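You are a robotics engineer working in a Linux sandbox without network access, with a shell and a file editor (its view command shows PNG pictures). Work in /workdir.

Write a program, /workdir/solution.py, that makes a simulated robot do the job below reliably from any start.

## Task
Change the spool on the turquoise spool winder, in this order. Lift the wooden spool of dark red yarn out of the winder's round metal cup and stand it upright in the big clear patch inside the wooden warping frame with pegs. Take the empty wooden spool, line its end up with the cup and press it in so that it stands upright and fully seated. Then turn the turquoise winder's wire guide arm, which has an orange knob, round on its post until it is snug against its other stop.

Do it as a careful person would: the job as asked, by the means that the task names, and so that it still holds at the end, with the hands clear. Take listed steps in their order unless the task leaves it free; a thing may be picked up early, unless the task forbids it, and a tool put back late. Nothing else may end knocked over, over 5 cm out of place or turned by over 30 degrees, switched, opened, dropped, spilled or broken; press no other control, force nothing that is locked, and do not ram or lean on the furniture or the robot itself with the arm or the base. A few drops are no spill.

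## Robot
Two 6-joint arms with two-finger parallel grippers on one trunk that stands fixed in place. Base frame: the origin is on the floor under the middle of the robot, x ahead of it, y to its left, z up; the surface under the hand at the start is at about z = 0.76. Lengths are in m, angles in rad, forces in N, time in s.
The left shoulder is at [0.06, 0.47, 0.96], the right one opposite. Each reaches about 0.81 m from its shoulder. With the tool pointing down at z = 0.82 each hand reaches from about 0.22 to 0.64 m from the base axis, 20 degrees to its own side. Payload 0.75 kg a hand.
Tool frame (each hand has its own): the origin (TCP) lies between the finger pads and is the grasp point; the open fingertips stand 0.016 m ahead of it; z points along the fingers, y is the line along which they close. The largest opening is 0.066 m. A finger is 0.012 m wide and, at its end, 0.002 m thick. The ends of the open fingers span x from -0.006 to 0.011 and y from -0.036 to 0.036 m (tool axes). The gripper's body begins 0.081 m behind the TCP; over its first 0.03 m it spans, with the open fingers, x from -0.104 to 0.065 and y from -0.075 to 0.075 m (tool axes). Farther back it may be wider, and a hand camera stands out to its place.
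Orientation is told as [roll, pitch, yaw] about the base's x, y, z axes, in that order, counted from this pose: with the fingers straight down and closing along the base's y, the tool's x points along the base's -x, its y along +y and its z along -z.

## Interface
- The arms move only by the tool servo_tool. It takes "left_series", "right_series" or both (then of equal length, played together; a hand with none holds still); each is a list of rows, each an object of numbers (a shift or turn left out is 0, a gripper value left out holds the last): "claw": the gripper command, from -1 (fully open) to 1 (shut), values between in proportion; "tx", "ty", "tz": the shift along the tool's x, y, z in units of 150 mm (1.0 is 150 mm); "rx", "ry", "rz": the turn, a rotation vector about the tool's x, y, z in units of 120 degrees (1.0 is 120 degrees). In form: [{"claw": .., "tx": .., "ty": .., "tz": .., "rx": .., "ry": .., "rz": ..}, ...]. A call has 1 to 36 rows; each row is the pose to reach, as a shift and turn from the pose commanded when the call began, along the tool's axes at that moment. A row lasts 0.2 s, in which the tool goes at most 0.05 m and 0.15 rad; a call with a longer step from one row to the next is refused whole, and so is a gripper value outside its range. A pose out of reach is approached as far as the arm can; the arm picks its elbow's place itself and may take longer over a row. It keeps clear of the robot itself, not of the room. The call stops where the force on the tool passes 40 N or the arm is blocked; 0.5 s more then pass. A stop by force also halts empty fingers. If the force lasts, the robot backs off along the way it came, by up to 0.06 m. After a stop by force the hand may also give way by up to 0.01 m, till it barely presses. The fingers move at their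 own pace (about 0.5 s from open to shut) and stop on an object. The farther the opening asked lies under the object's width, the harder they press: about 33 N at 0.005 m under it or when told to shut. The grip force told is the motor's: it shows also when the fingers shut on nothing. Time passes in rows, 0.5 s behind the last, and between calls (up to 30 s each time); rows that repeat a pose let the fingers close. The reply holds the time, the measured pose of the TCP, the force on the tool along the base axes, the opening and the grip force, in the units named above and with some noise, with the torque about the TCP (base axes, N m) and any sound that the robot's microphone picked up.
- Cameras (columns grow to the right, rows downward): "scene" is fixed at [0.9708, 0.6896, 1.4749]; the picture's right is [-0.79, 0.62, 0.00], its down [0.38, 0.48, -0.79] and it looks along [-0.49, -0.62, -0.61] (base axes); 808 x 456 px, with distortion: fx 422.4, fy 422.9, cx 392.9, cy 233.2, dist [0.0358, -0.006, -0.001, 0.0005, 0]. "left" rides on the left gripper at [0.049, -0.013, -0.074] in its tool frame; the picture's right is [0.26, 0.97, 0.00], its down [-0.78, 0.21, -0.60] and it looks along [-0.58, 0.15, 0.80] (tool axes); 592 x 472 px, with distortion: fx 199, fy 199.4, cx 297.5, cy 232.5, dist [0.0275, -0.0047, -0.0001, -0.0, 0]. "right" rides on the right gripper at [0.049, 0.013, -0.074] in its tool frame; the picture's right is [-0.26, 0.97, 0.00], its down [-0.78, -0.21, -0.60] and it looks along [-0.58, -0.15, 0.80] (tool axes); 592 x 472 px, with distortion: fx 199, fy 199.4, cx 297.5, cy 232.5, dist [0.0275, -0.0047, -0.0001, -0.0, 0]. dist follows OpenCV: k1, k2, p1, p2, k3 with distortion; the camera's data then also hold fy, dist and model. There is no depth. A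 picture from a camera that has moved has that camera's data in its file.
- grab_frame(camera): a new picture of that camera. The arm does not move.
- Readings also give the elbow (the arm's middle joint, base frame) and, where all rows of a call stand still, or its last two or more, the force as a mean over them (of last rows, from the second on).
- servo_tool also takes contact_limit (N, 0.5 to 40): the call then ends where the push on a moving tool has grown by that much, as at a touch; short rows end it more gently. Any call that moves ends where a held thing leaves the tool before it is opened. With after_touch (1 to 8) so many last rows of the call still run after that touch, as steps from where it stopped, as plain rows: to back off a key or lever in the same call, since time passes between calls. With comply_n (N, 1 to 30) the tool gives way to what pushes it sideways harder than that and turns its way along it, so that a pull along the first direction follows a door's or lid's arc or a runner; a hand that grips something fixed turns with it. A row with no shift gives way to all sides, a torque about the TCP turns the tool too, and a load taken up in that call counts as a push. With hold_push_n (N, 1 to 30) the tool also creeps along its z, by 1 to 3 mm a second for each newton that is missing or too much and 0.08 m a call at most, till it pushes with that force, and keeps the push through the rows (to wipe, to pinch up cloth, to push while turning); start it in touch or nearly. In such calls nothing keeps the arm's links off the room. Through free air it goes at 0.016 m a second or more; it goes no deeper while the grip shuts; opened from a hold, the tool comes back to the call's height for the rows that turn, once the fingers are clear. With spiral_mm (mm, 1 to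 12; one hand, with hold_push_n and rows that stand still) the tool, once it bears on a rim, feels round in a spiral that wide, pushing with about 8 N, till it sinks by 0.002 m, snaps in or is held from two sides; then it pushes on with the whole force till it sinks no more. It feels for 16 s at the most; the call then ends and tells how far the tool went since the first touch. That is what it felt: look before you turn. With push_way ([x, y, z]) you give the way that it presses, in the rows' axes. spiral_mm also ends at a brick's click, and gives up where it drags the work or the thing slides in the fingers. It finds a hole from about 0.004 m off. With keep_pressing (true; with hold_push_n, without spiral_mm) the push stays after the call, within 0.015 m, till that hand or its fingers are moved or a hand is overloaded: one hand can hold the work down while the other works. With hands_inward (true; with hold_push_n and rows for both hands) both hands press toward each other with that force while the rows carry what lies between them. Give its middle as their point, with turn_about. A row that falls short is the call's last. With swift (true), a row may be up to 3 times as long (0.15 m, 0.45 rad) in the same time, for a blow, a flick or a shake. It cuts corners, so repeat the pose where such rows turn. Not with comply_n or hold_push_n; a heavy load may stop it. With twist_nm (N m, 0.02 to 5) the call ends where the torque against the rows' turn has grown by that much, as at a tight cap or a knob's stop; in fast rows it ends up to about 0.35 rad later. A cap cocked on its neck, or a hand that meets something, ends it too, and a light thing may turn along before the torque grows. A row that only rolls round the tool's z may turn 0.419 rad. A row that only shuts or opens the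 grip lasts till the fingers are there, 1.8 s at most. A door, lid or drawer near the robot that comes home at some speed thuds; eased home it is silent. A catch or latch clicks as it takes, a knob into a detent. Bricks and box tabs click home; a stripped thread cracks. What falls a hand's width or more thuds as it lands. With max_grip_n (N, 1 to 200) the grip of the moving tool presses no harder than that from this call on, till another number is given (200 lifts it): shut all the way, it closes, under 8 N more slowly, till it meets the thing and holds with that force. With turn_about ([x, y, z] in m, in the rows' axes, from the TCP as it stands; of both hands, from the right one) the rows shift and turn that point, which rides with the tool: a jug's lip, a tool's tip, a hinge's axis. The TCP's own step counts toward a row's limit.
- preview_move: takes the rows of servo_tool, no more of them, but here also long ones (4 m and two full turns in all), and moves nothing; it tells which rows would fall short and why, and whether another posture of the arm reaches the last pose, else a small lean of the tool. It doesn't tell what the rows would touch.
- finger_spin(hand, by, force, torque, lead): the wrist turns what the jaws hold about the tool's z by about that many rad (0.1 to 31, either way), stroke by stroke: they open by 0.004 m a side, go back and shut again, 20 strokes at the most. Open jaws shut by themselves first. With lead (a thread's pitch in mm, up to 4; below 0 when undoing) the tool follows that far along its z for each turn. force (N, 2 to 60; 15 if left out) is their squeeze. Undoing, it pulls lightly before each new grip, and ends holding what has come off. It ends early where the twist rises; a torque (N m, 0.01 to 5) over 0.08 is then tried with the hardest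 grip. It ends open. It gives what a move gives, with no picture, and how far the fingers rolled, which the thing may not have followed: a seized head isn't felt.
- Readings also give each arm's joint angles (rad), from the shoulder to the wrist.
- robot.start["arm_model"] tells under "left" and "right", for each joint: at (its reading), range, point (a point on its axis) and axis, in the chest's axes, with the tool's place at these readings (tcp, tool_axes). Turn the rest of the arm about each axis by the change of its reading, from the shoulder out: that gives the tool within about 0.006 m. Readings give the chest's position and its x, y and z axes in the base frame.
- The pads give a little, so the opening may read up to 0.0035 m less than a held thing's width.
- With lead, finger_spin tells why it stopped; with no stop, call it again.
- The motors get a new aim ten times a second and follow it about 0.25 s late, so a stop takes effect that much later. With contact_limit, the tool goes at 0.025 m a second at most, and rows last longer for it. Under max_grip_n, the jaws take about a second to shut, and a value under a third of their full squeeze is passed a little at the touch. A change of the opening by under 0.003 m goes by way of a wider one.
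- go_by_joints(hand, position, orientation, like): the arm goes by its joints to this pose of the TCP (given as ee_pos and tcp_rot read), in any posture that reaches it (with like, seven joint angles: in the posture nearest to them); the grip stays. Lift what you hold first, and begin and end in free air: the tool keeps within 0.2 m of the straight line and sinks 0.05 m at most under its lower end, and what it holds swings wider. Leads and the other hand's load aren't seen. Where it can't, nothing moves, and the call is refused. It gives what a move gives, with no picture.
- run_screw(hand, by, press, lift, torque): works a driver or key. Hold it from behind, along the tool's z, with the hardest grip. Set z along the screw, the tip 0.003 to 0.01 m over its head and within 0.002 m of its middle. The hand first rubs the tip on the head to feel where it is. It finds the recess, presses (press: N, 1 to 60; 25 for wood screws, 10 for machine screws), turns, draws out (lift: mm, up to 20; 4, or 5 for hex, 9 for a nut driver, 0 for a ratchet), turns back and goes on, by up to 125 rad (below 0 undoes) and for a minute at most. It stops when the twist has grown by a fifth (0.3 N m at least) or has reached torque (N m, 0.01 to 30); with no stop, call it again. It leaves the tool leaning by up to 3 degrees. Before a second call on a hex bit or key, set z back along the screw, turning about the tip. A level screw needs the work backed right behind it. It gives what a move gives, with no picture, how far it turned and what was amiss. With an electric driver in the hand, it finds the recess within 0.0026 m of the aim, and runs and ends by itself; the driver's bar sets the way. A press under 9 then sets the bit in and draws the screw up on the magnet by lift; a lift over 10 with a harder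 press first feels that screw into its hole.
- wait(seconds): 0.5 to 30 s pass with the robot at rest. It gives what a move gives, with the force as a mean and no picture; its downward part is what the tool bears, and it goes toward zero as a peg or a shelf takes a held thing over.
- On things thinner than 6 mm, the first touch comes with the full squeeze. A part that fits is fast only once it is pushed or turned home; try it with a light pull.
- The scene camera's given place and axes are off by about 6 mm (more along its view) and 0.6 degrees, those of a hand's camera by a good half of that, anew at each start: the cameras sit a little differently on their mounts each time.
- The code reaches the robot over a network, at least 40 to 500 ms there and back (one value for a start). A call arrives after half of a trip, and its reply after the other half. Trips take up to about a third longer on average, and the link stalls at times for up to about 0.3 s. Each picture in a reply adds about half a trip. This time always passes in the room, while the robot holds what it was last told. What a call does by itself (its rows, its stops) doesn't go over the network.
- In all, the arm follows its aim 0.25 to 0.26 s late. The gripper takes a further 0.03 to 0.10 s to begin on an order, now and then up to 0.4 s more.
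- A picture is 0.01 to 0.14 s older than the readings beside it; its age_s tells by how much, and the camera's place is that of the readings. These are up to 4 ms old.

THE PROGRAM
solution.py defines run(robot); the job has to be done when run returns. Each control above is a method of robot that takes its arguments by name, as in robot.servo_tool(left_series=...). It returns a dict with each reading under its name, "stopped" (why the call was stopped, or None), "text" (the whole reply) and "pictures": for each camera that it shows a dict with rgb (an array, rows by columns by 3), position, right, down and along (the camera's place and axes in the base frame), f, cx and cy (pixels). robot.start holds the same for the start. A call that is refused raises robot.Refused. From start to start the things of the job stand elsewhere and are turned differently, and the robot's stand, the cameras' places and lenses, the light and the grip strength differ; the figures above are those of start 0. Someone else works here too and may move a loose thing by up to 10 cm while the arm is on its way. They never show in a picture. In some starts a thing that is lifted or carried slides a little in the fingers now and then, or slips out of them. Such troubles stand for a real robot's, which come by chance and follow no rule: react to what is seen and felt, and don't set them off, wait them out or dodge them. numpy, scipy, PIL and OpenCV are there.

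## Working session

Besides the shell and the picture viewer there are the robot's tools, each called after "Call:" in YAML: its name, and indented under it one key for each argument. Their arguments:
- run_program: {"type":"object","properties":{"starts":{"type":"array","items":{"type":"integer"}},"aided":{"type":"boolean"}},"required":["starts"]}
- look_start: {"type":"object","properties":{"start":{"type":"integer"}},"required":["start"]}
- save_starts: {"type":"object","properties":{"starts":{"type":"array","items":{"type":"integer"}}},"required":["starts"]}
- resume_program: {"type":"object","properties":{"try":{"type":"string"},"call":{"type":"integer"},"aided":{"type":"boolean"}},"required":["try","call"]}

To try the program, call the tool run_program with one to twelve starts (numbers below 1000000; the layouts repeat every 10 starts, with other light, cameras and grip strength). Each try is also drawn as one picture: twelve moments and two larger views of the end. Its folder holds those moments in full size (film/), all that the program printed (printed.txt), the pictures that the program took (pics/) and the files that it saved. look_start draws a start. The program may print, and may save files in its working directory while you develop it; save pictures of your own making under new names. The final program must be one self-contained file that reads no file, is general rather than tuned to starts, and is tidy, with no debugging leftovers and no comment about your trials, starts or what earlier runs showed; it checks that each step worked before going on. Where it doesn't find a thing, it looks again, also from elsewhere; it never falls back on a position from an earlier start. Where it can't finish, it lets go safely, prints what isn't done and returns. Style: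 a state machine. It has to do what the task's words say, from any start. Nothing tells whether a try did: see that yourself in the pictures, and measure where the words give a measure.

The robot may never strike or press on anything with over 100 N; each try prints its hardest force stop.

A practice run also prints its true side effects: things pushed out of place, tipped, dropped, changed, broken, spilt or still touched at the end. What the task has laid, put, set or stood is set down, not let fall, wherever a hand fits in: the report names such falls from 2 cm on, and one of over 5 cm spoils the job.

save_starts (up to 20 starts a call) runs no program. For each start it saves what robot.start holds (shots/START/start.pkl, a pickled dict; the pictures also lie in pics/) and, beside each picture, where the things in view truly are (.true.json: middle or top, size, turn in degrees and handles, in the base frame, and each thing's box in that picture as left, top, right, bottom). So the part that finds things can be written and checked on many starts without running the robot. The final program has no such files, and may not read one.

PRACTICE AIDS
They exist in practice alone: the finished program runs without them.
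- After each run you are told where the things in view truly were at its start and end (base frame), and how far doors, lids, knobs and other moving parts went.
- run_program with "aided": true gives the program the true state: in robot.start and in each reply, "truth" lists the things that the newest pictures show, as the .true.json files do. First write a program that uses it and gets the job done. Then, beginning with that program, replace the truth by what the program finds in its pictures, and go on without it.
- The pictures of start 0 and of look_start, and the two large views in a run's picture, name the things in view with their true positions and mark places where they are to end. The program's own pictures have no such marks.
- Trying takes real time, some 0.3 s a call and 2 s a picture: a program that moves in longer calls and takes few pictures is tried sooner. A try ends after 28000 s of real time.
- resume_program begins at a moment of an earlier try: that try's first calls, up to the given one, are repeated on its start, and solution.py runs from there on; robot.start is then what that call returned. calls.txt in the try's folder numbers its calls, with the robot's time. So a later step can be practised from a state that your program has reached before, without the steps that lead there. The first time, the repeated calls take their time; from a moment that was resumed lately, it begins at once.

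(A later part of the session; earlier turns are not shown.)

View /tmp/m0.png

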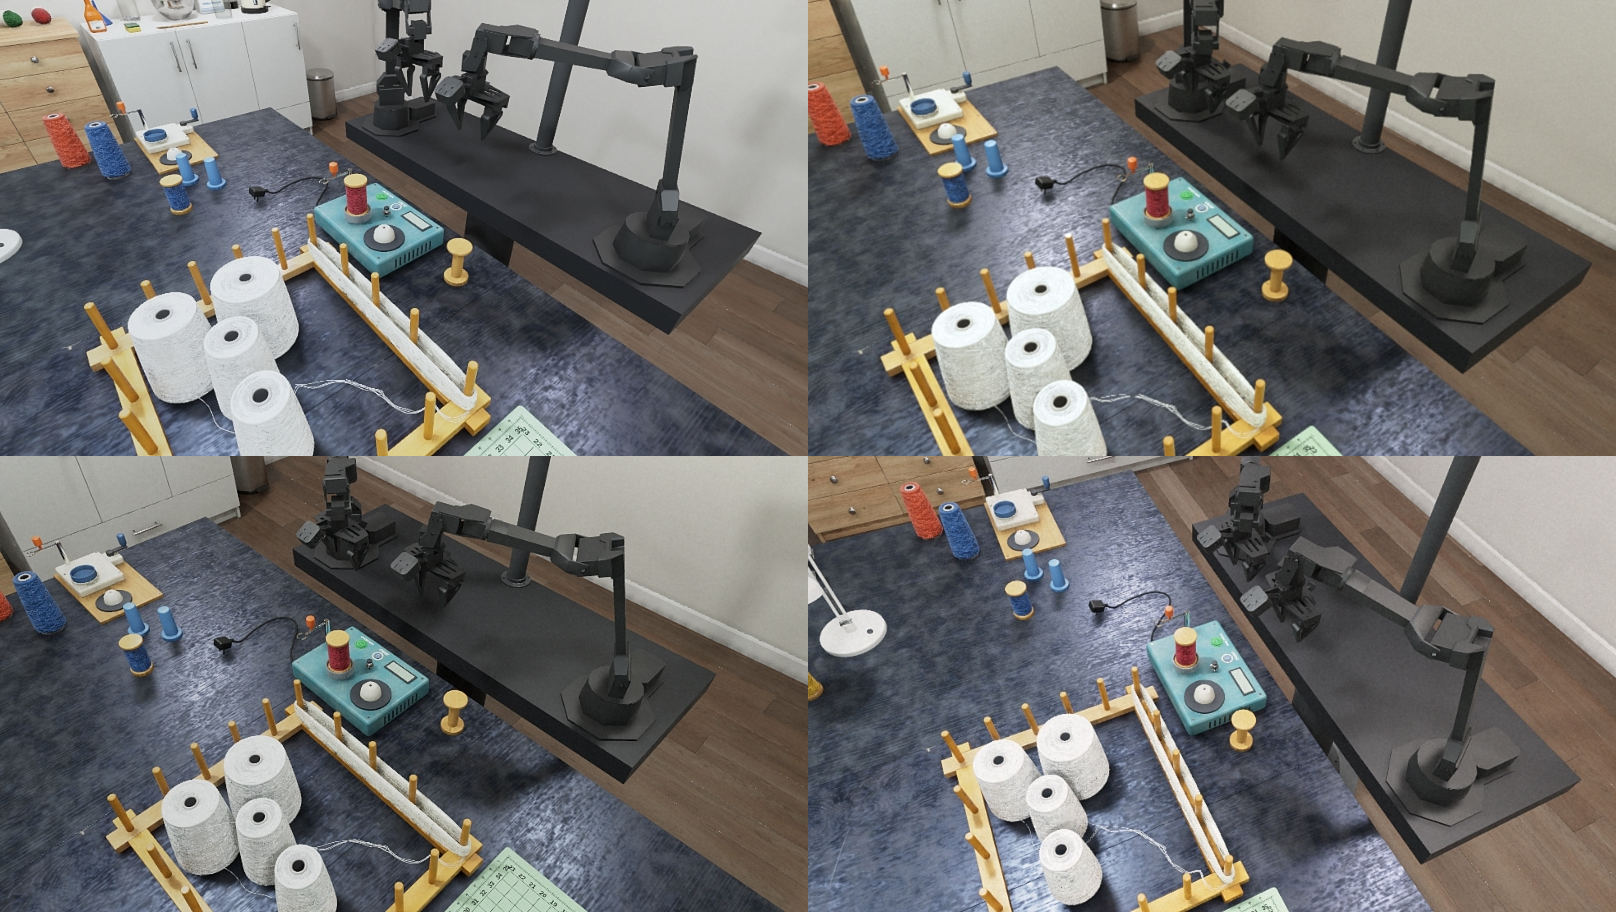

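View /tmp/m1.png

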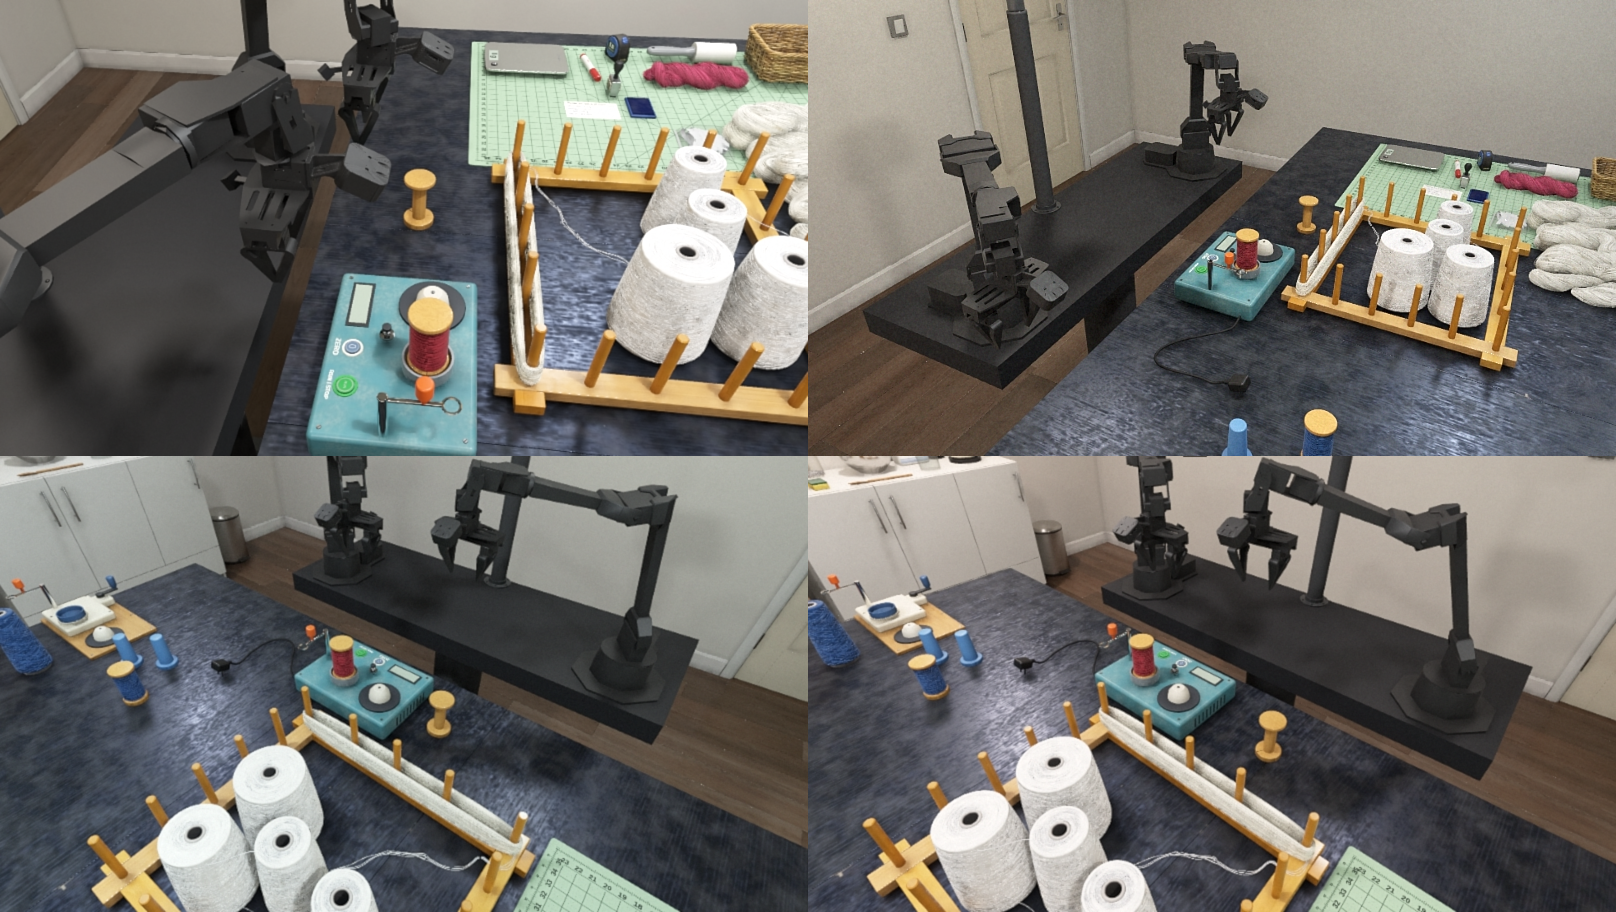

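View /tmp/m2.png

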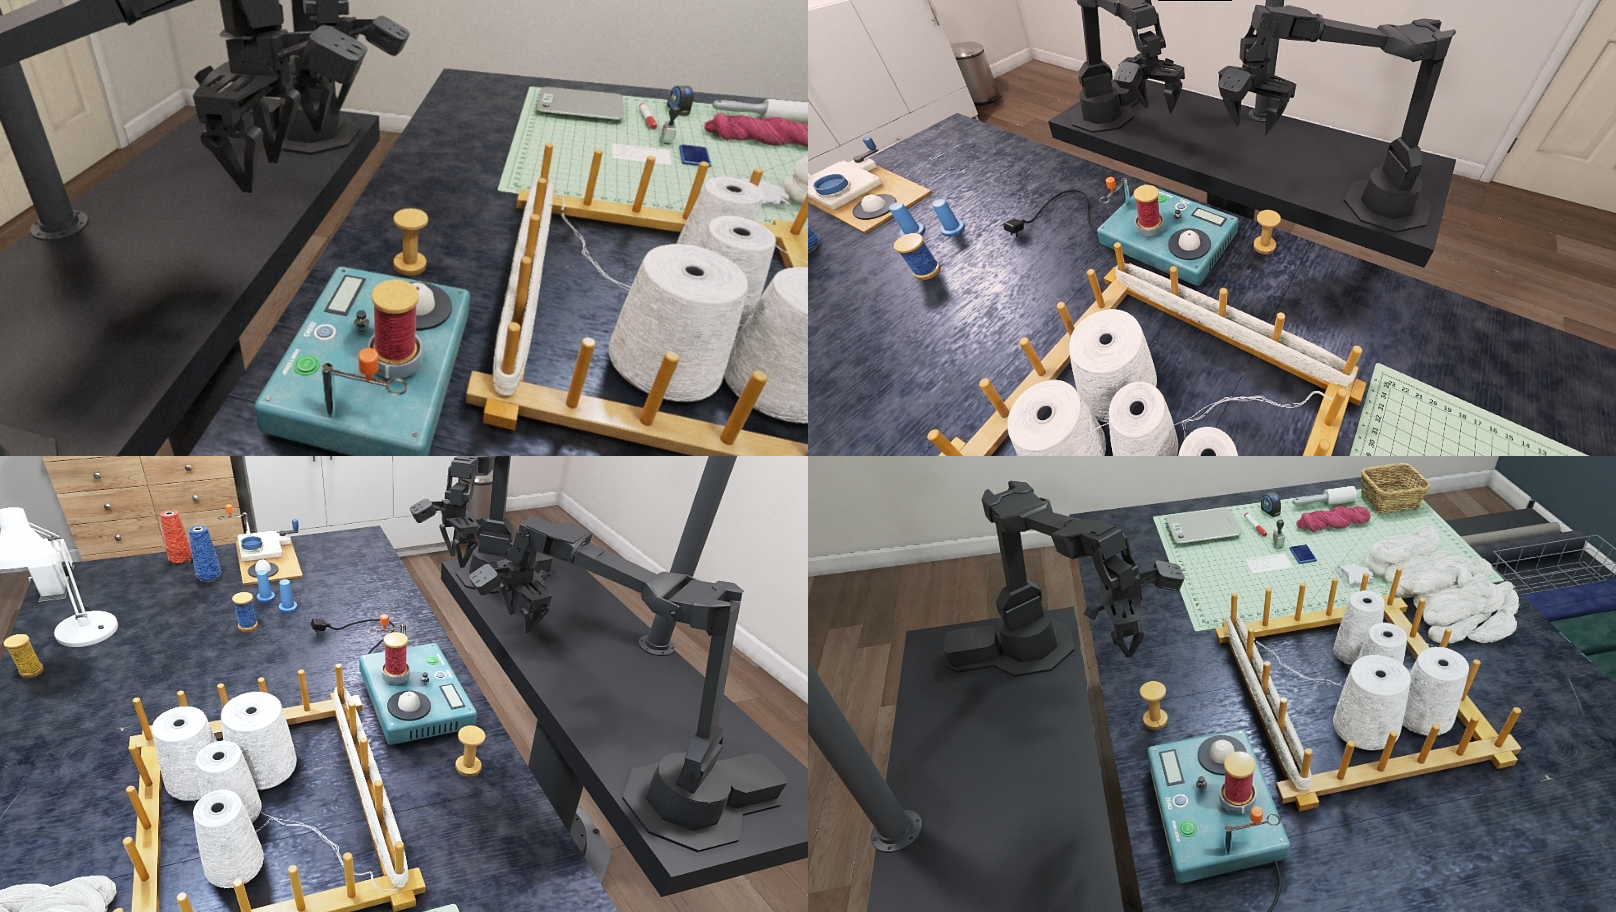

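```bash
cd /workdir; python3 -c "
from PIL import Image
im=Image.new('RGB',(1600,900))
im.paste(Image.open('shots/4/pics/000_scene.png').crop((290,231,490,456)).resize((800,900),Image.LANCZOS),(0,0))
im.paste(Image.open('shots/8/pics/000_scene.png').crop((270,200,470,425)).resize((800,900),Image.LANCZOS),(800,0))
im.save('/tmp/z.png')
for k in range(3,5):
    im=Image.new('RGB',(1616,912))
    for i in range(4):
        s=k*4+i
        im.paste(Image.open(f'/workdir/shots/{s}/pics/000_scene.png').resize((808,456)),((i%2)*808,(i//2)*456))
    im.save(f'/tmp/m{k}.png')
"; cat shots/*/pics/*.true.json | grep -o '"name": "[^"]*"' | sort | uniq -c
```

```text
      3 "name": "ball winder core"
      6 "name": "ball winder crank"
     60 "name": "counter zero key"
     60 "name": "empty spool"
     60 "name": "full spool"
     60 "name": "space inside the warping board"
    120 "name": "spool winder chuck"
     42 "name": "spool winder cord"
     60 "name": "spool winder guide arm"
      6 "name": "spool winder plug"
     60 "name": "spool winder run key"
     60 "name": "spool winder"
     51 "name": "taut yarn hank"
```

View /tmp/z.png

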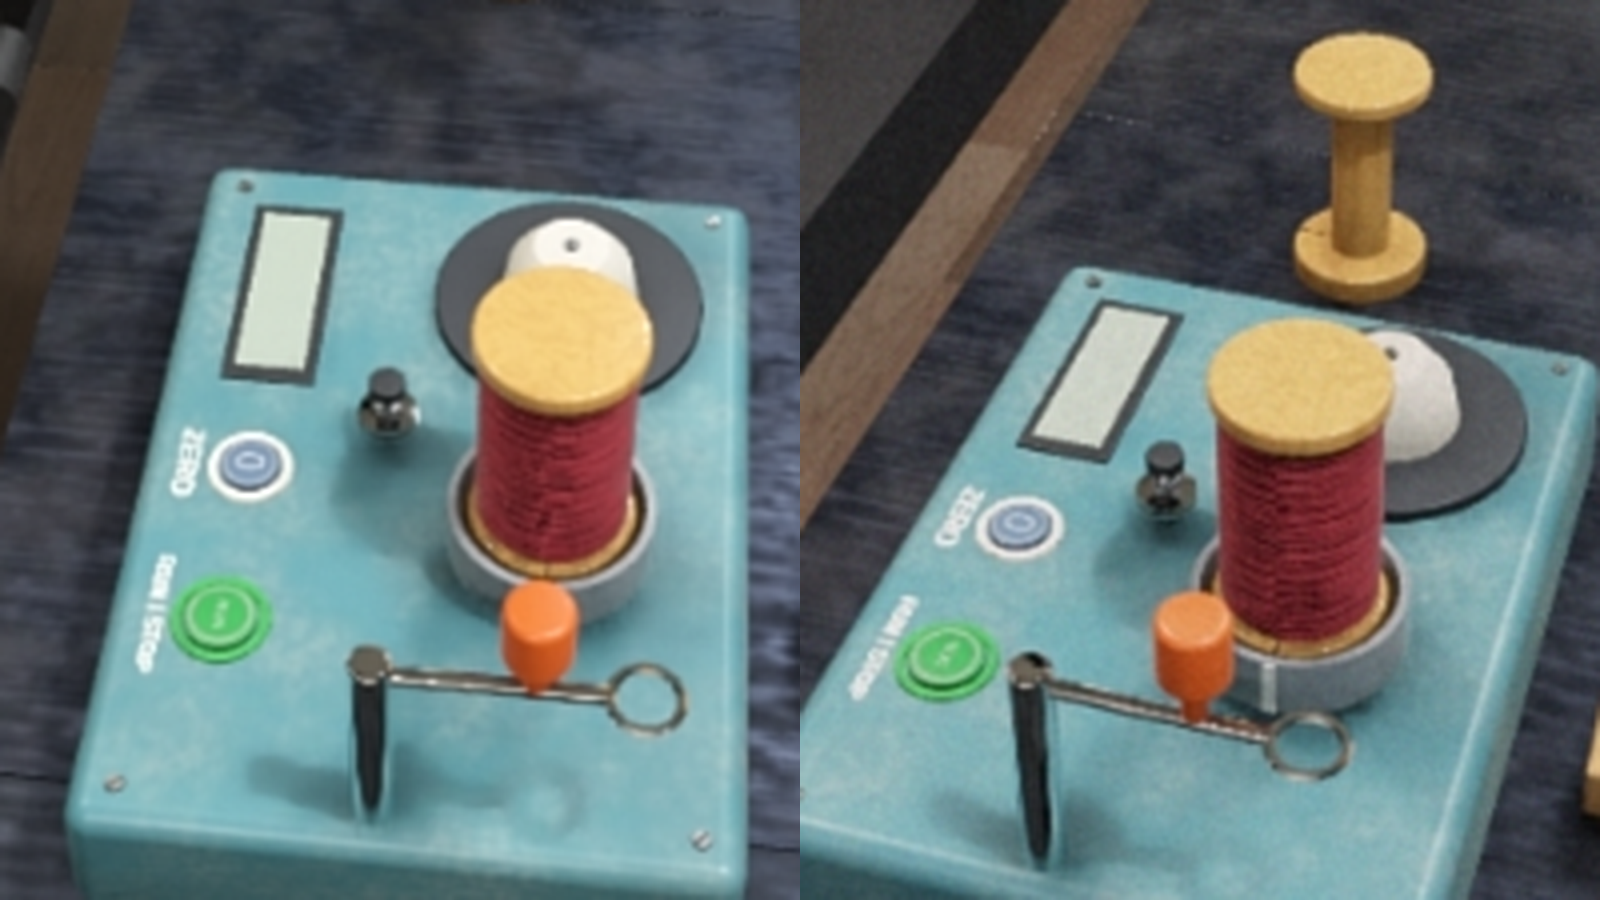

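View /tmp/m3.png

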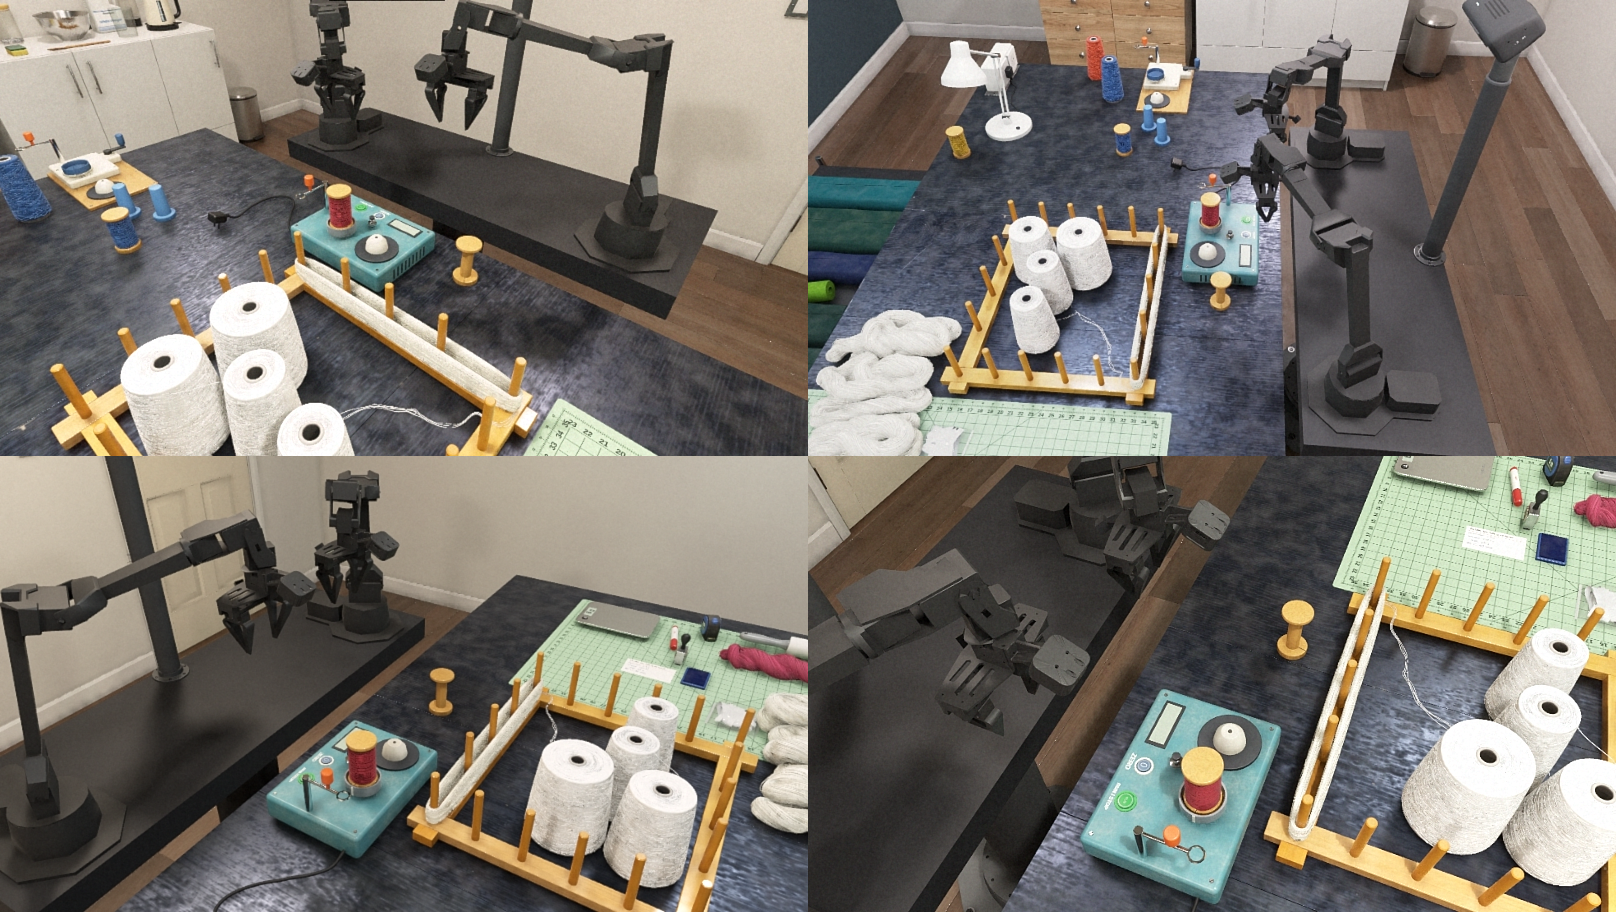

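```bash
mkdir -p /workdir/dev; cd /workdir/dev; cat > common.py <<'EOF'
import json,pickle,numpy as np,cv2
from PIL import Image
def load(s):
    d=pickle.load(open(f'/workdir/shots/{s}/start.pkl','rb'))
    t=json.load(open(f'/workdir/shots/{s}/pics/000_scene.true.json'))['things']
    T={}
    for x in t: T.setdefault(x['name'],x)
    return d,T
def KD(p): return np.array([[p['f'],0,p['cx']],[0,p.get('fy',p['f']),p['cy']],[0,0,1.]]),np.array(p.get('dist',np.zeros(5)),float)
def Rc(p): return np.array([p['right'],p['down'],p['along']],float)
def proj(p,X):
    X=np.asarray(X,float).reshape(-1,3); K,D=KD(p)
    c=(X-np.array(p['position']))@Rc(p).T
    return cv2.projectPoints(c,np.zeros(3),np.zeros(3),K,D)[0].reshape(-1,2)
def rays(p,uv):
    K,D=KD(p); n=cv2.undistortPoints(np.asarray(uv,float).reshape(-1,1,2),K,D).reshape(-1,2)
    r=np.c_[n,np.ones(len(n))]@Rc(p); return r/np.linalg.norm(r,axis=1)[:,None]
def onz(p,uv,z):
    r=rays(p,uv); o=np.array(p['position']); return o+r*((z-o[2])/r[:,2])[:,None]
def ortho(p,z,x0,x1,y0,y1,res):
    xs=np.arange(x0,x1,res); ys=np.arange(y1,y0,-res)
    X,Y=np.meshgrid(xs,ys)
    uv=proj(p,np.c_[X.ravel(),Y.ravel(),np.full(X.size,z)]).astype(np.float32).reshape(X.shape+(2,))
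    return cv2.remap(p['rgb'],uv[...,0],uv[...,1],cv2.INTER_LINEAR)
EOF
cat > g1.py <<'EOF'
from common import *
ims={z:[] for z in (0.795,0.885)}
for s in range(20):
    d,T=load(s); p=d['pictures']['scene']; c=np.array(T['full spool']['centre'])
    p=dict(p); p['position']=p['position']-np.array([c[0]-0.48,c[1]+0.08,0])
    for z in ims:
        o=ortho(p,z,0.1,1.2,-0.3,0.6,0.0015).astype(float); o[o.sum(2)==0]=np.nan
        ims[z].append(o)
out=np.hstack([np.nan_to_num(np.nanmedian(np.array(v),0)) for v in ims.values()]).astype(np.uint8)
w=out.shape[1]//2
f=lambda x,y:(int((x-0.1)/0.0015),int((0.6-y)/0.0015))
cv2.rectangle(out,f(0.68,0.235),f(0.82,0.405),(0,255,0))
for x in np.arange(0.2,1.2,0.1):
    for y in np.arange(-0.2,0.6,0.1):
        for k in (0,w): cv2.circle(out,(f(x,y)[0]+k,f(x,y)[1]),1,(255,0,255),-1)
Image.fromarray(out).save('/tmp/z.png')
EOF
python3 g1.py 2>/dev/null; cd ..; python3 -c "
from PIL import Image
im=Image.new('RGB',(1600,800))
im.paste(Image.open('shots/4/pics/000_scene.png').crop((180,0,480,300)).resize((800,800),Image.LANCZOS).point(lambda v:min(255,int(255*(v/255)**0.55))),(0,0))
im.paste(Image.open('shots/8/pics/000_scene.png').crop((180,0,420,240)).resize((800,800),Image.LANCZOS).point(lambda v:min(255,int(255*(v/255)**0.55))),(800,0))
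im.save('/tmp/z2.png')"
```

```text
(no output)
```

View /tmp/z.png

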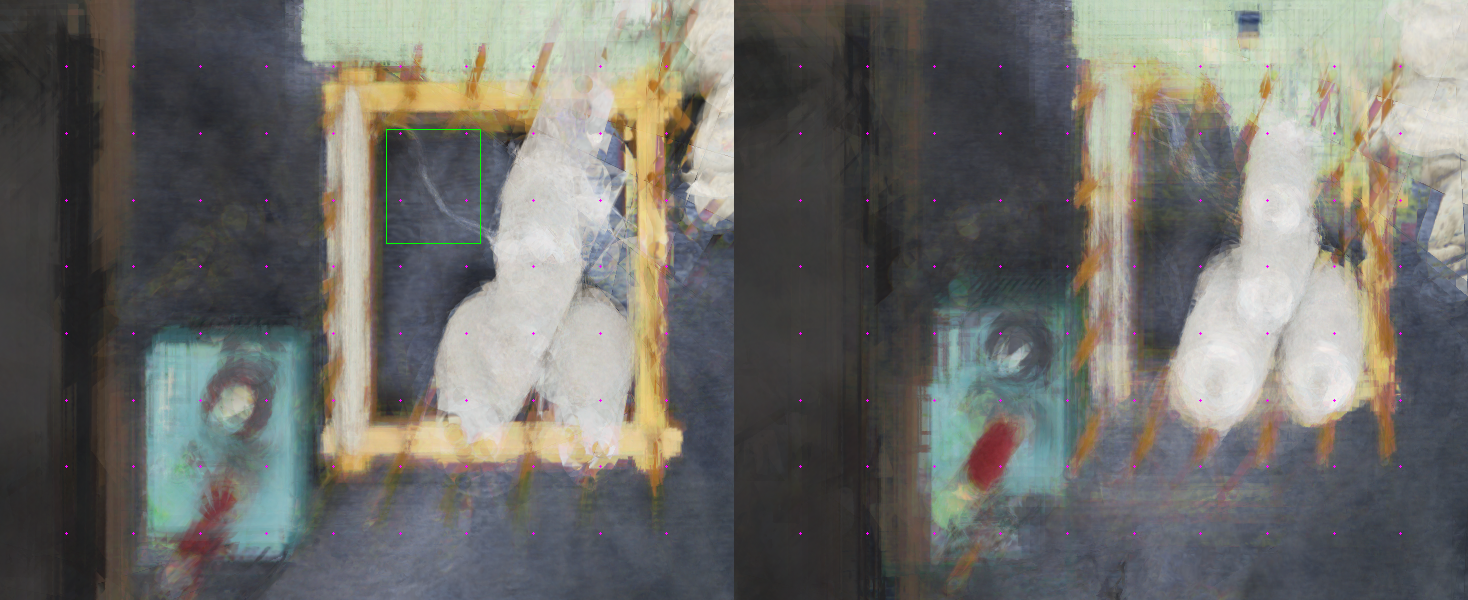

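View /tmp/z2.png

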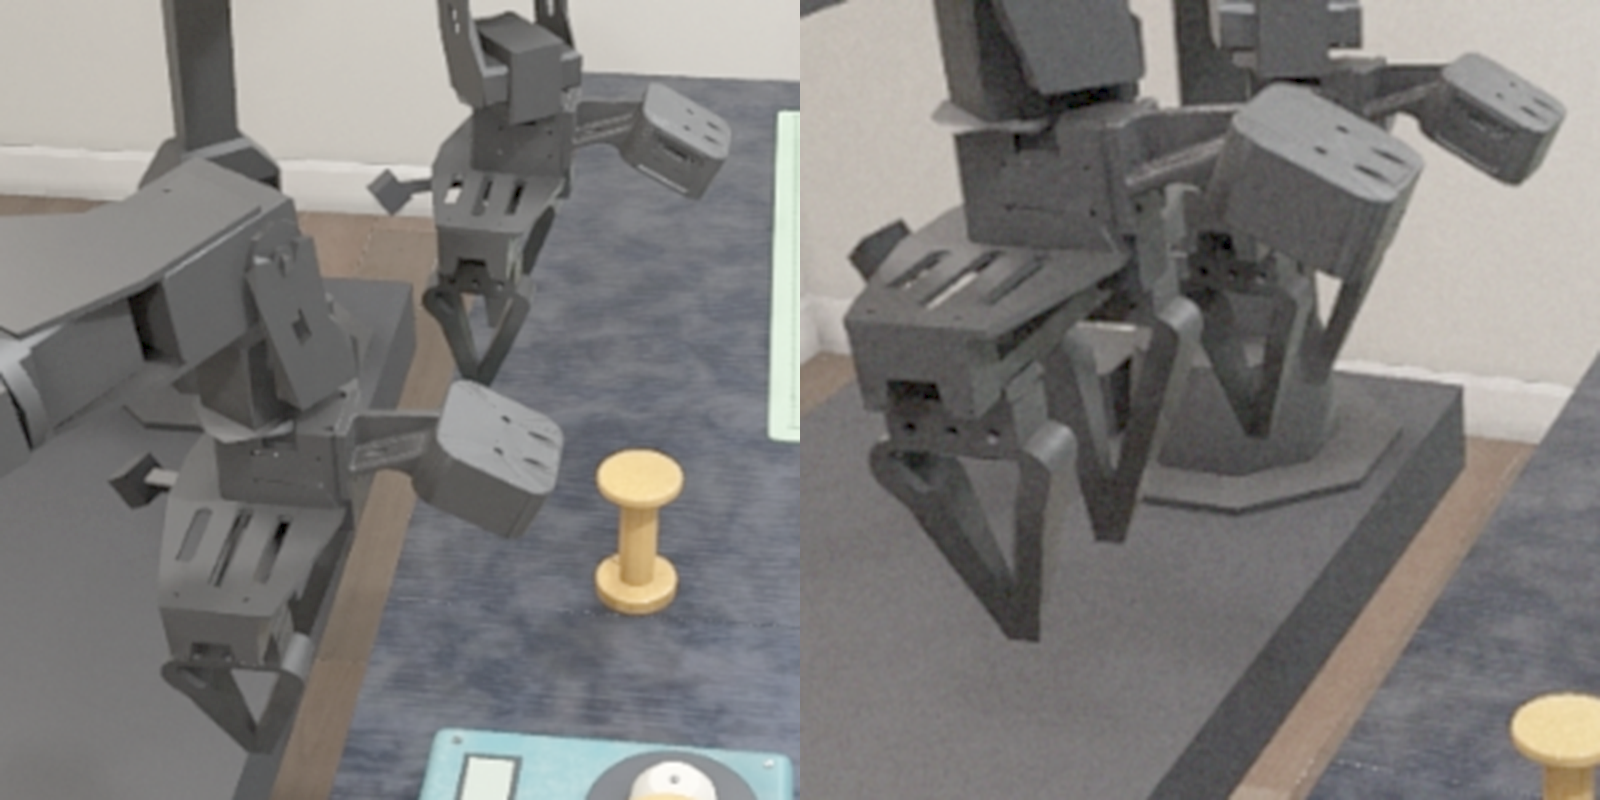

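```bash
cd /workdir/dev; cat > g2.py <<'EOF'
from common import *
def cam(s):
    d,T=load(s); p=dict(d['pictures']['scene']); c=np.array(T['full spool']['centre'])
    p['position']=p['position']-np.array([c[0]-0.48,c[1]+0.08,0]); return p
def tri(obs):
    A=np.zeros((3,3));b=np.zeros(3)
    for s,uv in obs.items():
        p=cam(s); r=rays(p,uv)[0]; M=np.eye(3)-np.outer(r,r); A+=M;b+=M@p['position']
    X=np.linalg.solve(A,b); return X.round(3),[np.linalg.norm(proj(cam(s),X)[0]-uv).round(1) for s,uv in obs.items()]
print('near0',tri({0:(310,214),4:(541,328),8:(517,325),6:(306,229),7:(293,228),9:(310,245),12:(297,229)}))
print('near1',tri({0:(343,245),8:(526,272),6:(349,256),7:(335,255),9:(366,267),12:(344,257)}))
print('near2',tri({0:(375,274),8:(531,231),6:(397,285),7:(382,282),9:(416,290),12:(390,285)}))
print('near3',tri({0:(414,310),6:(450,316),7:(433,314),9:(474,315),12:(443,316)}))
print('near4',tri({0:(473,364),4:(520,123),8:(548,146),6:(523,359),7:(507,355),9:(549,349),12:(521,360)}))
print('left1',tri({0:(431,396),4:(568,125),8:(598,152),6:(499,399),7:(474,391),9:(538,390),12:(488,400)}))
print('left2',tri({0:(381,432),4:(617,127),8:(651,157)}))
print('cone1',tri({0:(246,276),4:(687,251),8:(694,271),6:(269,316),7:(246,306),9:(298,339),12:(250,306)}))
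print('cone2',tri({0:(231,337),4:(718,205),8:(744,231),6:(282,384),7:(251,374),9:(327,408),12:(255,372)}))
print('cone3',tri({0:(261,396),4:(701,158),8:(735,189),6:(340,442),7:(305,435),9:(400,450),12:(311,432)}))
print('spool',tri({0:(356,179),4:(429,314),8:(395,294),6:(342,185),7:(334,184),9:(337,192),12:(340,190)}))
print('dome',tri({0:(384,228),4:(433,292),8:(418,288),6:(379,233),7:(375,232),9:(382,235),12:(376,238)}))
print('tens',tri({4:(386.5,326),8:(361,313),15:(366,301),13:(422,226),10:(424,217)}))
print('knobtop',tri({4:(425,382),8:(368,354),0:(333,165),12:(309,177),9:(302,179)}))
print('post',tri({4:(382.5,397),8:(327,367),15:(330,374),14:(305,321),11:(420,372)}))
print('ring',tri({4:(451.5,405.5),8:(397,386),15:(388,398),14:(343,339),11:(465,361)}))
EOF
python3 g2.py
```

```text
near0 (array([ 0.625, -0.063,  0.906]), [np.float64(1.5), np.float64(2.5), np.float64(5.3), np.float64(6.0), np.float64(2.7), np.float64(7.5), np.float64(2.3)])
near1 (array([0.621, 0.068, 0.896]), [np.float64(1.3), np.float64(0.6), np.float64(5.5), np.float64(4.6), np.float64(5.1), np.float64(4.5)])
near2 (array([0.616, 0.187, 0.888]), [np.float64(3.8), np.float64(0.9), np.float64(3.7), np.float64(3.2), np.float64(5.2), np.float64(5.3)])
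near3 (array([0.628, 0.316, 0.904]), [np.float64(3.7), np.float64(3.6), np.float64(3.1), np.float64(4.3), np.float64(6.5)])
near4 (array([0.621, 0.456, 0.898]), [np.float64(4.4), np.float64(2.5), np.float64(4.9), np.float64(2.1), np.float64(5.9), np.float64(6.5), np.float64(8.0)])
left1 (array([0.711, 0.455, 0.901]), [np.float64(3.5), np.float64(2.8), np.float64(4.4), np.float64(2.8), np.float64(9.7), np.float64(5.0), np.float64(9.1)])
left2 (array([0.799, 0.449, 0.906]), [np.float64(2.0), np.float64(3.0), np.float64(4.1)])
cone1 (array([0.835, 0.076, 0.931]), [np.float64(3.3), np.float64(2.3), np.float64(8.8), np.float64(3.2), np.float64(4.6), np.float64(7.6), np.float64(5.7)])
cone2 (array([0.908, 0.191, 0.931]), [np.float64(2.5), np.float64(2.9), np.float64(7.9), np.float64(3.9), np.float64(4.3), np.float64(7.9), np.float64(6.5)])
cone3 (array([0.914, 0.317, 0.93 ]), [np.float64(3.3), np.float64(1.8), np.float64(6.6), np.float64(2.1), np.float64(4.1), np.float64(3.1), np.float64(9.3)])
spool (array([ 0.478, -0.084,  0.936]), [np.float64(1.4), np.float64(0.8), np.float64(5.7), np.float64(4.7), np.float64(2.5), np.float64(6.9), np.float64(5.1)])
dome (array([0.48 , 0.034, 0.851]), [np.float64(2.3), np.float64(1.2), np.float64(6.2), np.float64(2.2), np.float64(1.9), np.float64(5.8), np.float64(3.9)])
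tens (array([ 0.417, -0.04 ,  0.855]), [np.float64(1.9), np.float64(4.2), np.float64(3.2), np.float64(4.4), np.float64(5.8)])
knobtop (array([ 0.481, -0.185,  0.931]), [np.float64(2.4), np.float64(9.4), np.float64(1.7), np.float64(2.8), np.float64(5.3)])
post (array([ 0.43, -0.19,  0.9 ]), [np.float64(1.2), np.float64(7.8), np.float64(3.1), np.float64(3.8), np.float64(1.7)])
ring (array([ 0.514, -0.189,  0.896]), [np.float64(1.5), np.float64(7.8), np.float64(3.2), np.float64(3.6), np.float64(1.2)])
```

```bash
cd /workdir; cat > dev/base0.py <<'EOF'
import numpy as np, pickle
from scipy.spatial.transform import Rotation as Rot
R0=np.diag([-1.,1,-1])
SH={'left':np.array([0.06,0.47,0.96]),'right':np.array([0.06,-0.47,0.96])}
def ori(yaw,tilt): return Rot.from_euler('xyz',[0,-tilt,yaw]).as_matrix()@R0
def radial(h,p): return np.arctan2(p[1]-SH[h][1],p[0]-SH[h][0])
class X:
    def __init__(s,robot):
        s.r=robot; s.last=robot.start; s.log=[]
        s.cmd={h:(s.pose(h)[0],s.pose(h)[1]) for h in SH}
    def pose(s,h):
        return np.array(s.last[h+'_ee_pos']),Rot.from_euler('xyz',s.last[h+'_tcp_rot']).as_matrix()@R0
    def move(s,h,p,R,claw=None,step=0.04,hold=0,**kw):
        p0,Ra=s.cmd[h]; d=Ra.T@(np.array(p)-p0); w=Rot.from_matrix(Ra.T@R).as_rotvec()
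        n=int(max(1,np.ceil(np.linalg.norm(d)/step),np.ceil(np.linalg.norm(w)/0.13)))
        rows=[]
        for i in list(range(1,n+1))+[n]*hold:
            r=dict(zip(('tx','ty','tz','rx','ry','rz'),map(float,np.r_[d*i/n/0.15,w*i/n/np.radians(120)])))
            if claw is not None: r['claw']=claw
            rows.append(r)
        s.last=s.r.servo_tool(**{h+'_series':rows},**kw); s.cmd[h]=(np.array(p),R)
        pm,Rm=s.pose(h)
        print(h,'t=%.1f'%s.last['clock'],'cmd',np.round(p,4),'err mm',np.round((pm-p)*1e3,1),'deg',np.round(np.degrees(Rot.from_matrix(R.T@Rm).as_rotvec()),2),'F',s.last[h+'_wrist_force'],'w',s.last[h+'_grip_width'],s.last[h+'_gripper_force'],s.last['stopped'],list(s.last.get('pictures',{})))
    def pic(s,c,tag):
        r=s.r.grab_frame(camera=c); s.log.append((tag,c,r)); 
        if 'left_ee_pos' in r: s.last=r
        return r
    def save(s): pickle.dump(s.log,open('log.pkl','wb'))
def truth(r,name):
    t=r['truth']; t=t['things'] if isinstance(t,dict) else t
    return [x for x in t if x['name']==name][0]
EOF
cat dev/base0.py > solution.py; cat >> solution.py <<'EOF'
def run(robot):
    x=X(robot); x.log.append(('start','scene',robot.start))
    full=np.array(truth(robot.start,'full spool')['centre'])+[0,0,0.048]
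    emp=np.array(truth(robot.start,'empty spool')['centre'])+[0,0,0.048]
    pat=np.array(truth(robot.start,'space inside the warping board')['top'])
    knob=np.array(truth(robot.start,'spool winder guide arm')['handles'][0])
    x.move('right',[0.3,-0.35,1.1],ori(0.3,0.2))
    print(x.last['text'])
    R=ori(radial('left',full),np.radians(45))
    x.move('left',full-R[:,2]*0.16,R); r=x.pic('left','f16'); print(r['text']); print(r.keys())
    x.move('left',full-R[:,2]*0.16,R,claw=1); x.pic('left','f16shut'); x.pic('scene','s')
    x.move('left',full-R[:,2]*0.10,R,claw=-1); x.pic('left','f10')
    x.move('left',full-R[:,2]*0.05,R); x.pic('left','f5'); x.pic('scene','s')
    for k in range(1,7): x.move('left',full-R[:,2]*0.05+R[:,1]*0.002*k,R)
    for k in range(5,-4,-1): x.move('left',full-R[:,2]*0.05+R[:,1]*0.002*k,R)
    for k in list(range(1,8))+list(range(6,-1,-1)): x.move('left',full-R[:,2]*0.05+[0,0,0.002*k],R)
    x.move('left',full-R[:,2]*0.16,R)
    R=ori(radial('left',emp),np.radians(45))
    x.move('left',emp-R[:,2]*0.16+[0,0,0.05],R); x.pic('left','e16')
    x.move('left',emp-R[:,2]*0.10,R); x.pic('left','e10')
    x.move('left',emp-R[:,2]*0.05,R); x.pic('left','e5'); x.pic('scene','s')
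    x.move('left',emp-R[:,2]*0.1+[0,0,0.1],R)
    R=ori(radial('left',pat),np.radians(45))
    x.move('left',pat+[-0.15,0.02,0.27],R); x.pic('left','p1')
    x.move('left',pat+[0.0,0,0.2],R); x.pic('left','p2'); x.pic('scene','s')
    x.move('left',pat+[-0.25,0.02,0.3],ori(0,0.2)); x.pic('left','p3')
    R=ori(radial('right',knob),np.radians(10))
    x.move('right',knob-R[:,2]*0.12,R); x.pic('right','k12')
    x.move('right',knob-R[:,2]*0.05,R); x.pic('right','k5')
    x.save()
EOF
```

```text
(no output)
```

Call:
run_program:
  starts: [0]
  aided: true

```text
start 0: the program ran to its end; ended at 64 s after 60 calls; force stops 0; side effects: none; picture: runs/002_start0/film.png
truly, at the start (base frame, m): full spool middle [0.48, -0.08, 0.887], turned -90.0 degrees; space inside the warping board top [0.75, 0.32, 0.76], turned -90.0 degrees; empty spool middle [0.391, 0.205, 0.811], turned -180.0 degrees; spool winder chuck top [0.48, -0.08, 0.836], turned -90.0 degrees; spool winder guide arm middle [0.455, -0.185, 0.89], turned to 0.0 degrees (shut 0.0, open 75.0); spool winder run key middle [0.37, -0.12, 0.824], slid to -0.0 (shut 0.0, open 0.002); counter zero key middle [0.37, -0.055, 0.824], slid to -0.0 (shut 0.0, open 0.002); spool winder chuck middle [0.48, -0.08, 0.835], turned to -0.0 degrees (shut 0.0, open 360.0); spool winder middle [0.44, -0.05, 0.808], turned -90.0 degrees
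truly, at the end (base frame, m): full spool middle [0.48, -0.08, 0.887], turned -90.0 degrees; space inside the warping board top [0.75, 0.32, 0.76], turned -90.0 degrees; empty spool middle [0.391, 0.205, 0.811], turned -180.0 degrees; spool winder chuck top [0.48, -0.08, 0.836], turned -90.0 degrees; spool winder guide arm middle [0.455, -0.185, 0.89], turned to 0.0 degrees (shut 0.0, open 75.0); spool winder chuck middle [0.48, -0.08, 0.835], turned to -0.0 degrees (shut 0.0, open 360.0); spool winder run key middle [0.37, -0.12, 0.824], slid to -0.0 (shut 0.0, open 0.002); counter zero key middle [0.37, -0.055, 0.824], slid to -0.0 (shut 0.0, open 0.002); spool winder middle [0.44, -0.05, 0.808], turned -90.0 degrees; spool winder cord middle [0.479, -0.358, 0.769]; taut yarn hank middle [0.626, 0.2, 0.813], turned -90.0 degrees; spool winder plug middle [0.623, -0.42, 0.78], turned -88.0 degrees; yarn snippet middle [0.738, 0.305, 0.761]; yarn end middle [0.756, 0.307, 0.77]; yarn end middle [0.762, 0.332, 0.769]; yarn end middle [0.824, 0.287, 0.769]
truly, parts that move: spool winder guide arm turns from 0 (shut) to 75 (open) degrees: 0 at the start, 0 to 0 on the way, 0 at the end; spool winder run key slides from 0 (shut) to 2 (open) mm: -0 at the start, -0 to -0 on the way, -0 at the end; counter zero key slides from 0 (shut) to 2 (open) mm: -0 at the start, -0 to -0 on the way, -0 at the end; spool winder chuck turns from 0 (shut) to 360 (open) degrees: -0 at the start, -0 to -0 on the way, -0 at the end
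 -0.03] F [-10.6, 13.1, -4.2] w 0.0655 0.1 None []
left t=32.7 cmd [ 0.4585 -0.0519  0.9824] err mm [-1.7 -0.1 -6.4] deg [ 0.07  0.94 -0.11] F [-8.6, 10.5, -3.9] w 0.0655 0.0 None []
left t=33.7 cmd [ 0.4585 -0.0519  0.9844] err mm [-1.9  0.2 -7.5] deg [ 0.12  1.   -0.11] F [-9.9, 11.5, -5.7] w 0.0655 0.0 None []
left t=34.7 cmd [ 0.4585 -0.0519  0.9824] err mm [-1.5 -0.3 -4.4] deg [ 0.12  0.88 -0.11] F [-0.1, 2.0, -0.4] w 0.0655 0.0 None []
left t=35.8 cmd [ 0.4585 -0.0519  0.9804] err mm [-1.3 -0.8 -1.7] deg [ 0.07  0.65 -0.11] F [1.3, -2.4, 2.2] w 0.0655 0.0 None []
left t=37.0 cmd [ 0.4585 -0.0519  0.9784] err mm [-0.8 -1.2  0.7] deg [ 0.12  0.54 -0.11] F [1.0, -3.7, 3.2] w 0.0655 0.0 None []
left t=38.0 cmd [ 0.4585 -0.0519  0.9764] err mm [-0.7 -1.2  2. ] deg [ 0.12  0.31 -0.11] F [5.5, -8.3, 4.6] w 0.0655 0.1 None []
left t=39.0 cmd [ 0.4585 -0.0519  0.9744] err mm [-0.6 -1.3  3.8] deg [ 0.12  0.14 -0.11] F [4.0, -6.1, 5.7] w 0.0655 0.1 None []
left t=40.0 cmd [ 0.4585 -0.0519  0.9724] err mm [-0.6 -1.6  4.9] deg [ 0.12  0.02 -0.11] F [3.9, -5.5, 4.6] w 0.0655 0.1 None []
left t=41.0 cmd [ 0.4585 -0.0519  0.9704] err mm [-0.2 -1.3  5.9] deg [ 0.12  0.02 -0.11] F [4.2, -5.0, 6.1] w 0.0655 0.1 None []
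left t=42.4 cmd [0.4113 0.0099 1.0481] err mm [  1.5  -3.9 -13.2] deg [ 0.15  1.34 -0.03] F [10.4, -15.2, 0.2] w 0.0655 0.0 None []
left t=45.1 cmd [0.3027 0.2757 1.0221] err mm [ 1.6 -1.  -1.7] deg [ 0.32  0.02 -0.37] F [10.7, -7.5, 0.6] w 0.0655 0.0 None []
left t=47.0 cmd [0.3358 0.2492 0.9297] err mm [0.6 0.9 7.1] deg [ 0.18 -0.9  -0.32] F [1.0, 0.3, 7.9] w 0.0655 0.1 None []
left t=48.8 cmd [0.3634 0.2271 0.8944] err mm [-3.4  1.1  2.7] deg [ 0.19 -0.1  -0.61] F [-9.0, 6.7, 3.8] w 0.0655 0.1 None []
left t=51.4 cmd [0.3358 0.2492 1.0297] err mm [-2.1  0.5 -9.5] deg [ 0.42  0.88 -0.21] F [1.4, -3.8, -8.6] w 0.0655 0.1 None []
left t=53.6 cmd [0.6  0.34 1.03] err mm [-5.5 -1.9 -1.2] deg [ 0.76  0.19 -0.33] F [-14.6, 3.6, -4.0] w 0.0655 0.1 None []
left t=55.9 cmd [0.75 0.32 0.96] err mm [-2.6 -2.1 -2.7] deg [ 0.51  0.48 -0.41] F [-27.8, 5.6, -4.3] w 0.0655 0.1 None []
left t=59.1 cmd [0.5  0.34 1.06] err mm [  6.    1.2 -13.4] deg [ 0.4   1.26 -0.  ] F [18.0, -4.8, 4.5] w 0.0655 0.0 None []
right t=61.5 cmd [ 0.4628 -0.1967  1.0452] err mm [-1.6 -4.1  1.3] deg [-0.41 -0.09  0.58] F [-14.3, -10.2, -8.4] w 0.0661 0.0 None []
right t=63.2 cmd [ 0.4728 -0.1899  0.9762] err mm [ 0.1 -0.8  7.2] deg [-0.45 -0.54  0.35] F [2.2, 0.5, 4.9] w 0.0661 0.1 None []
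```

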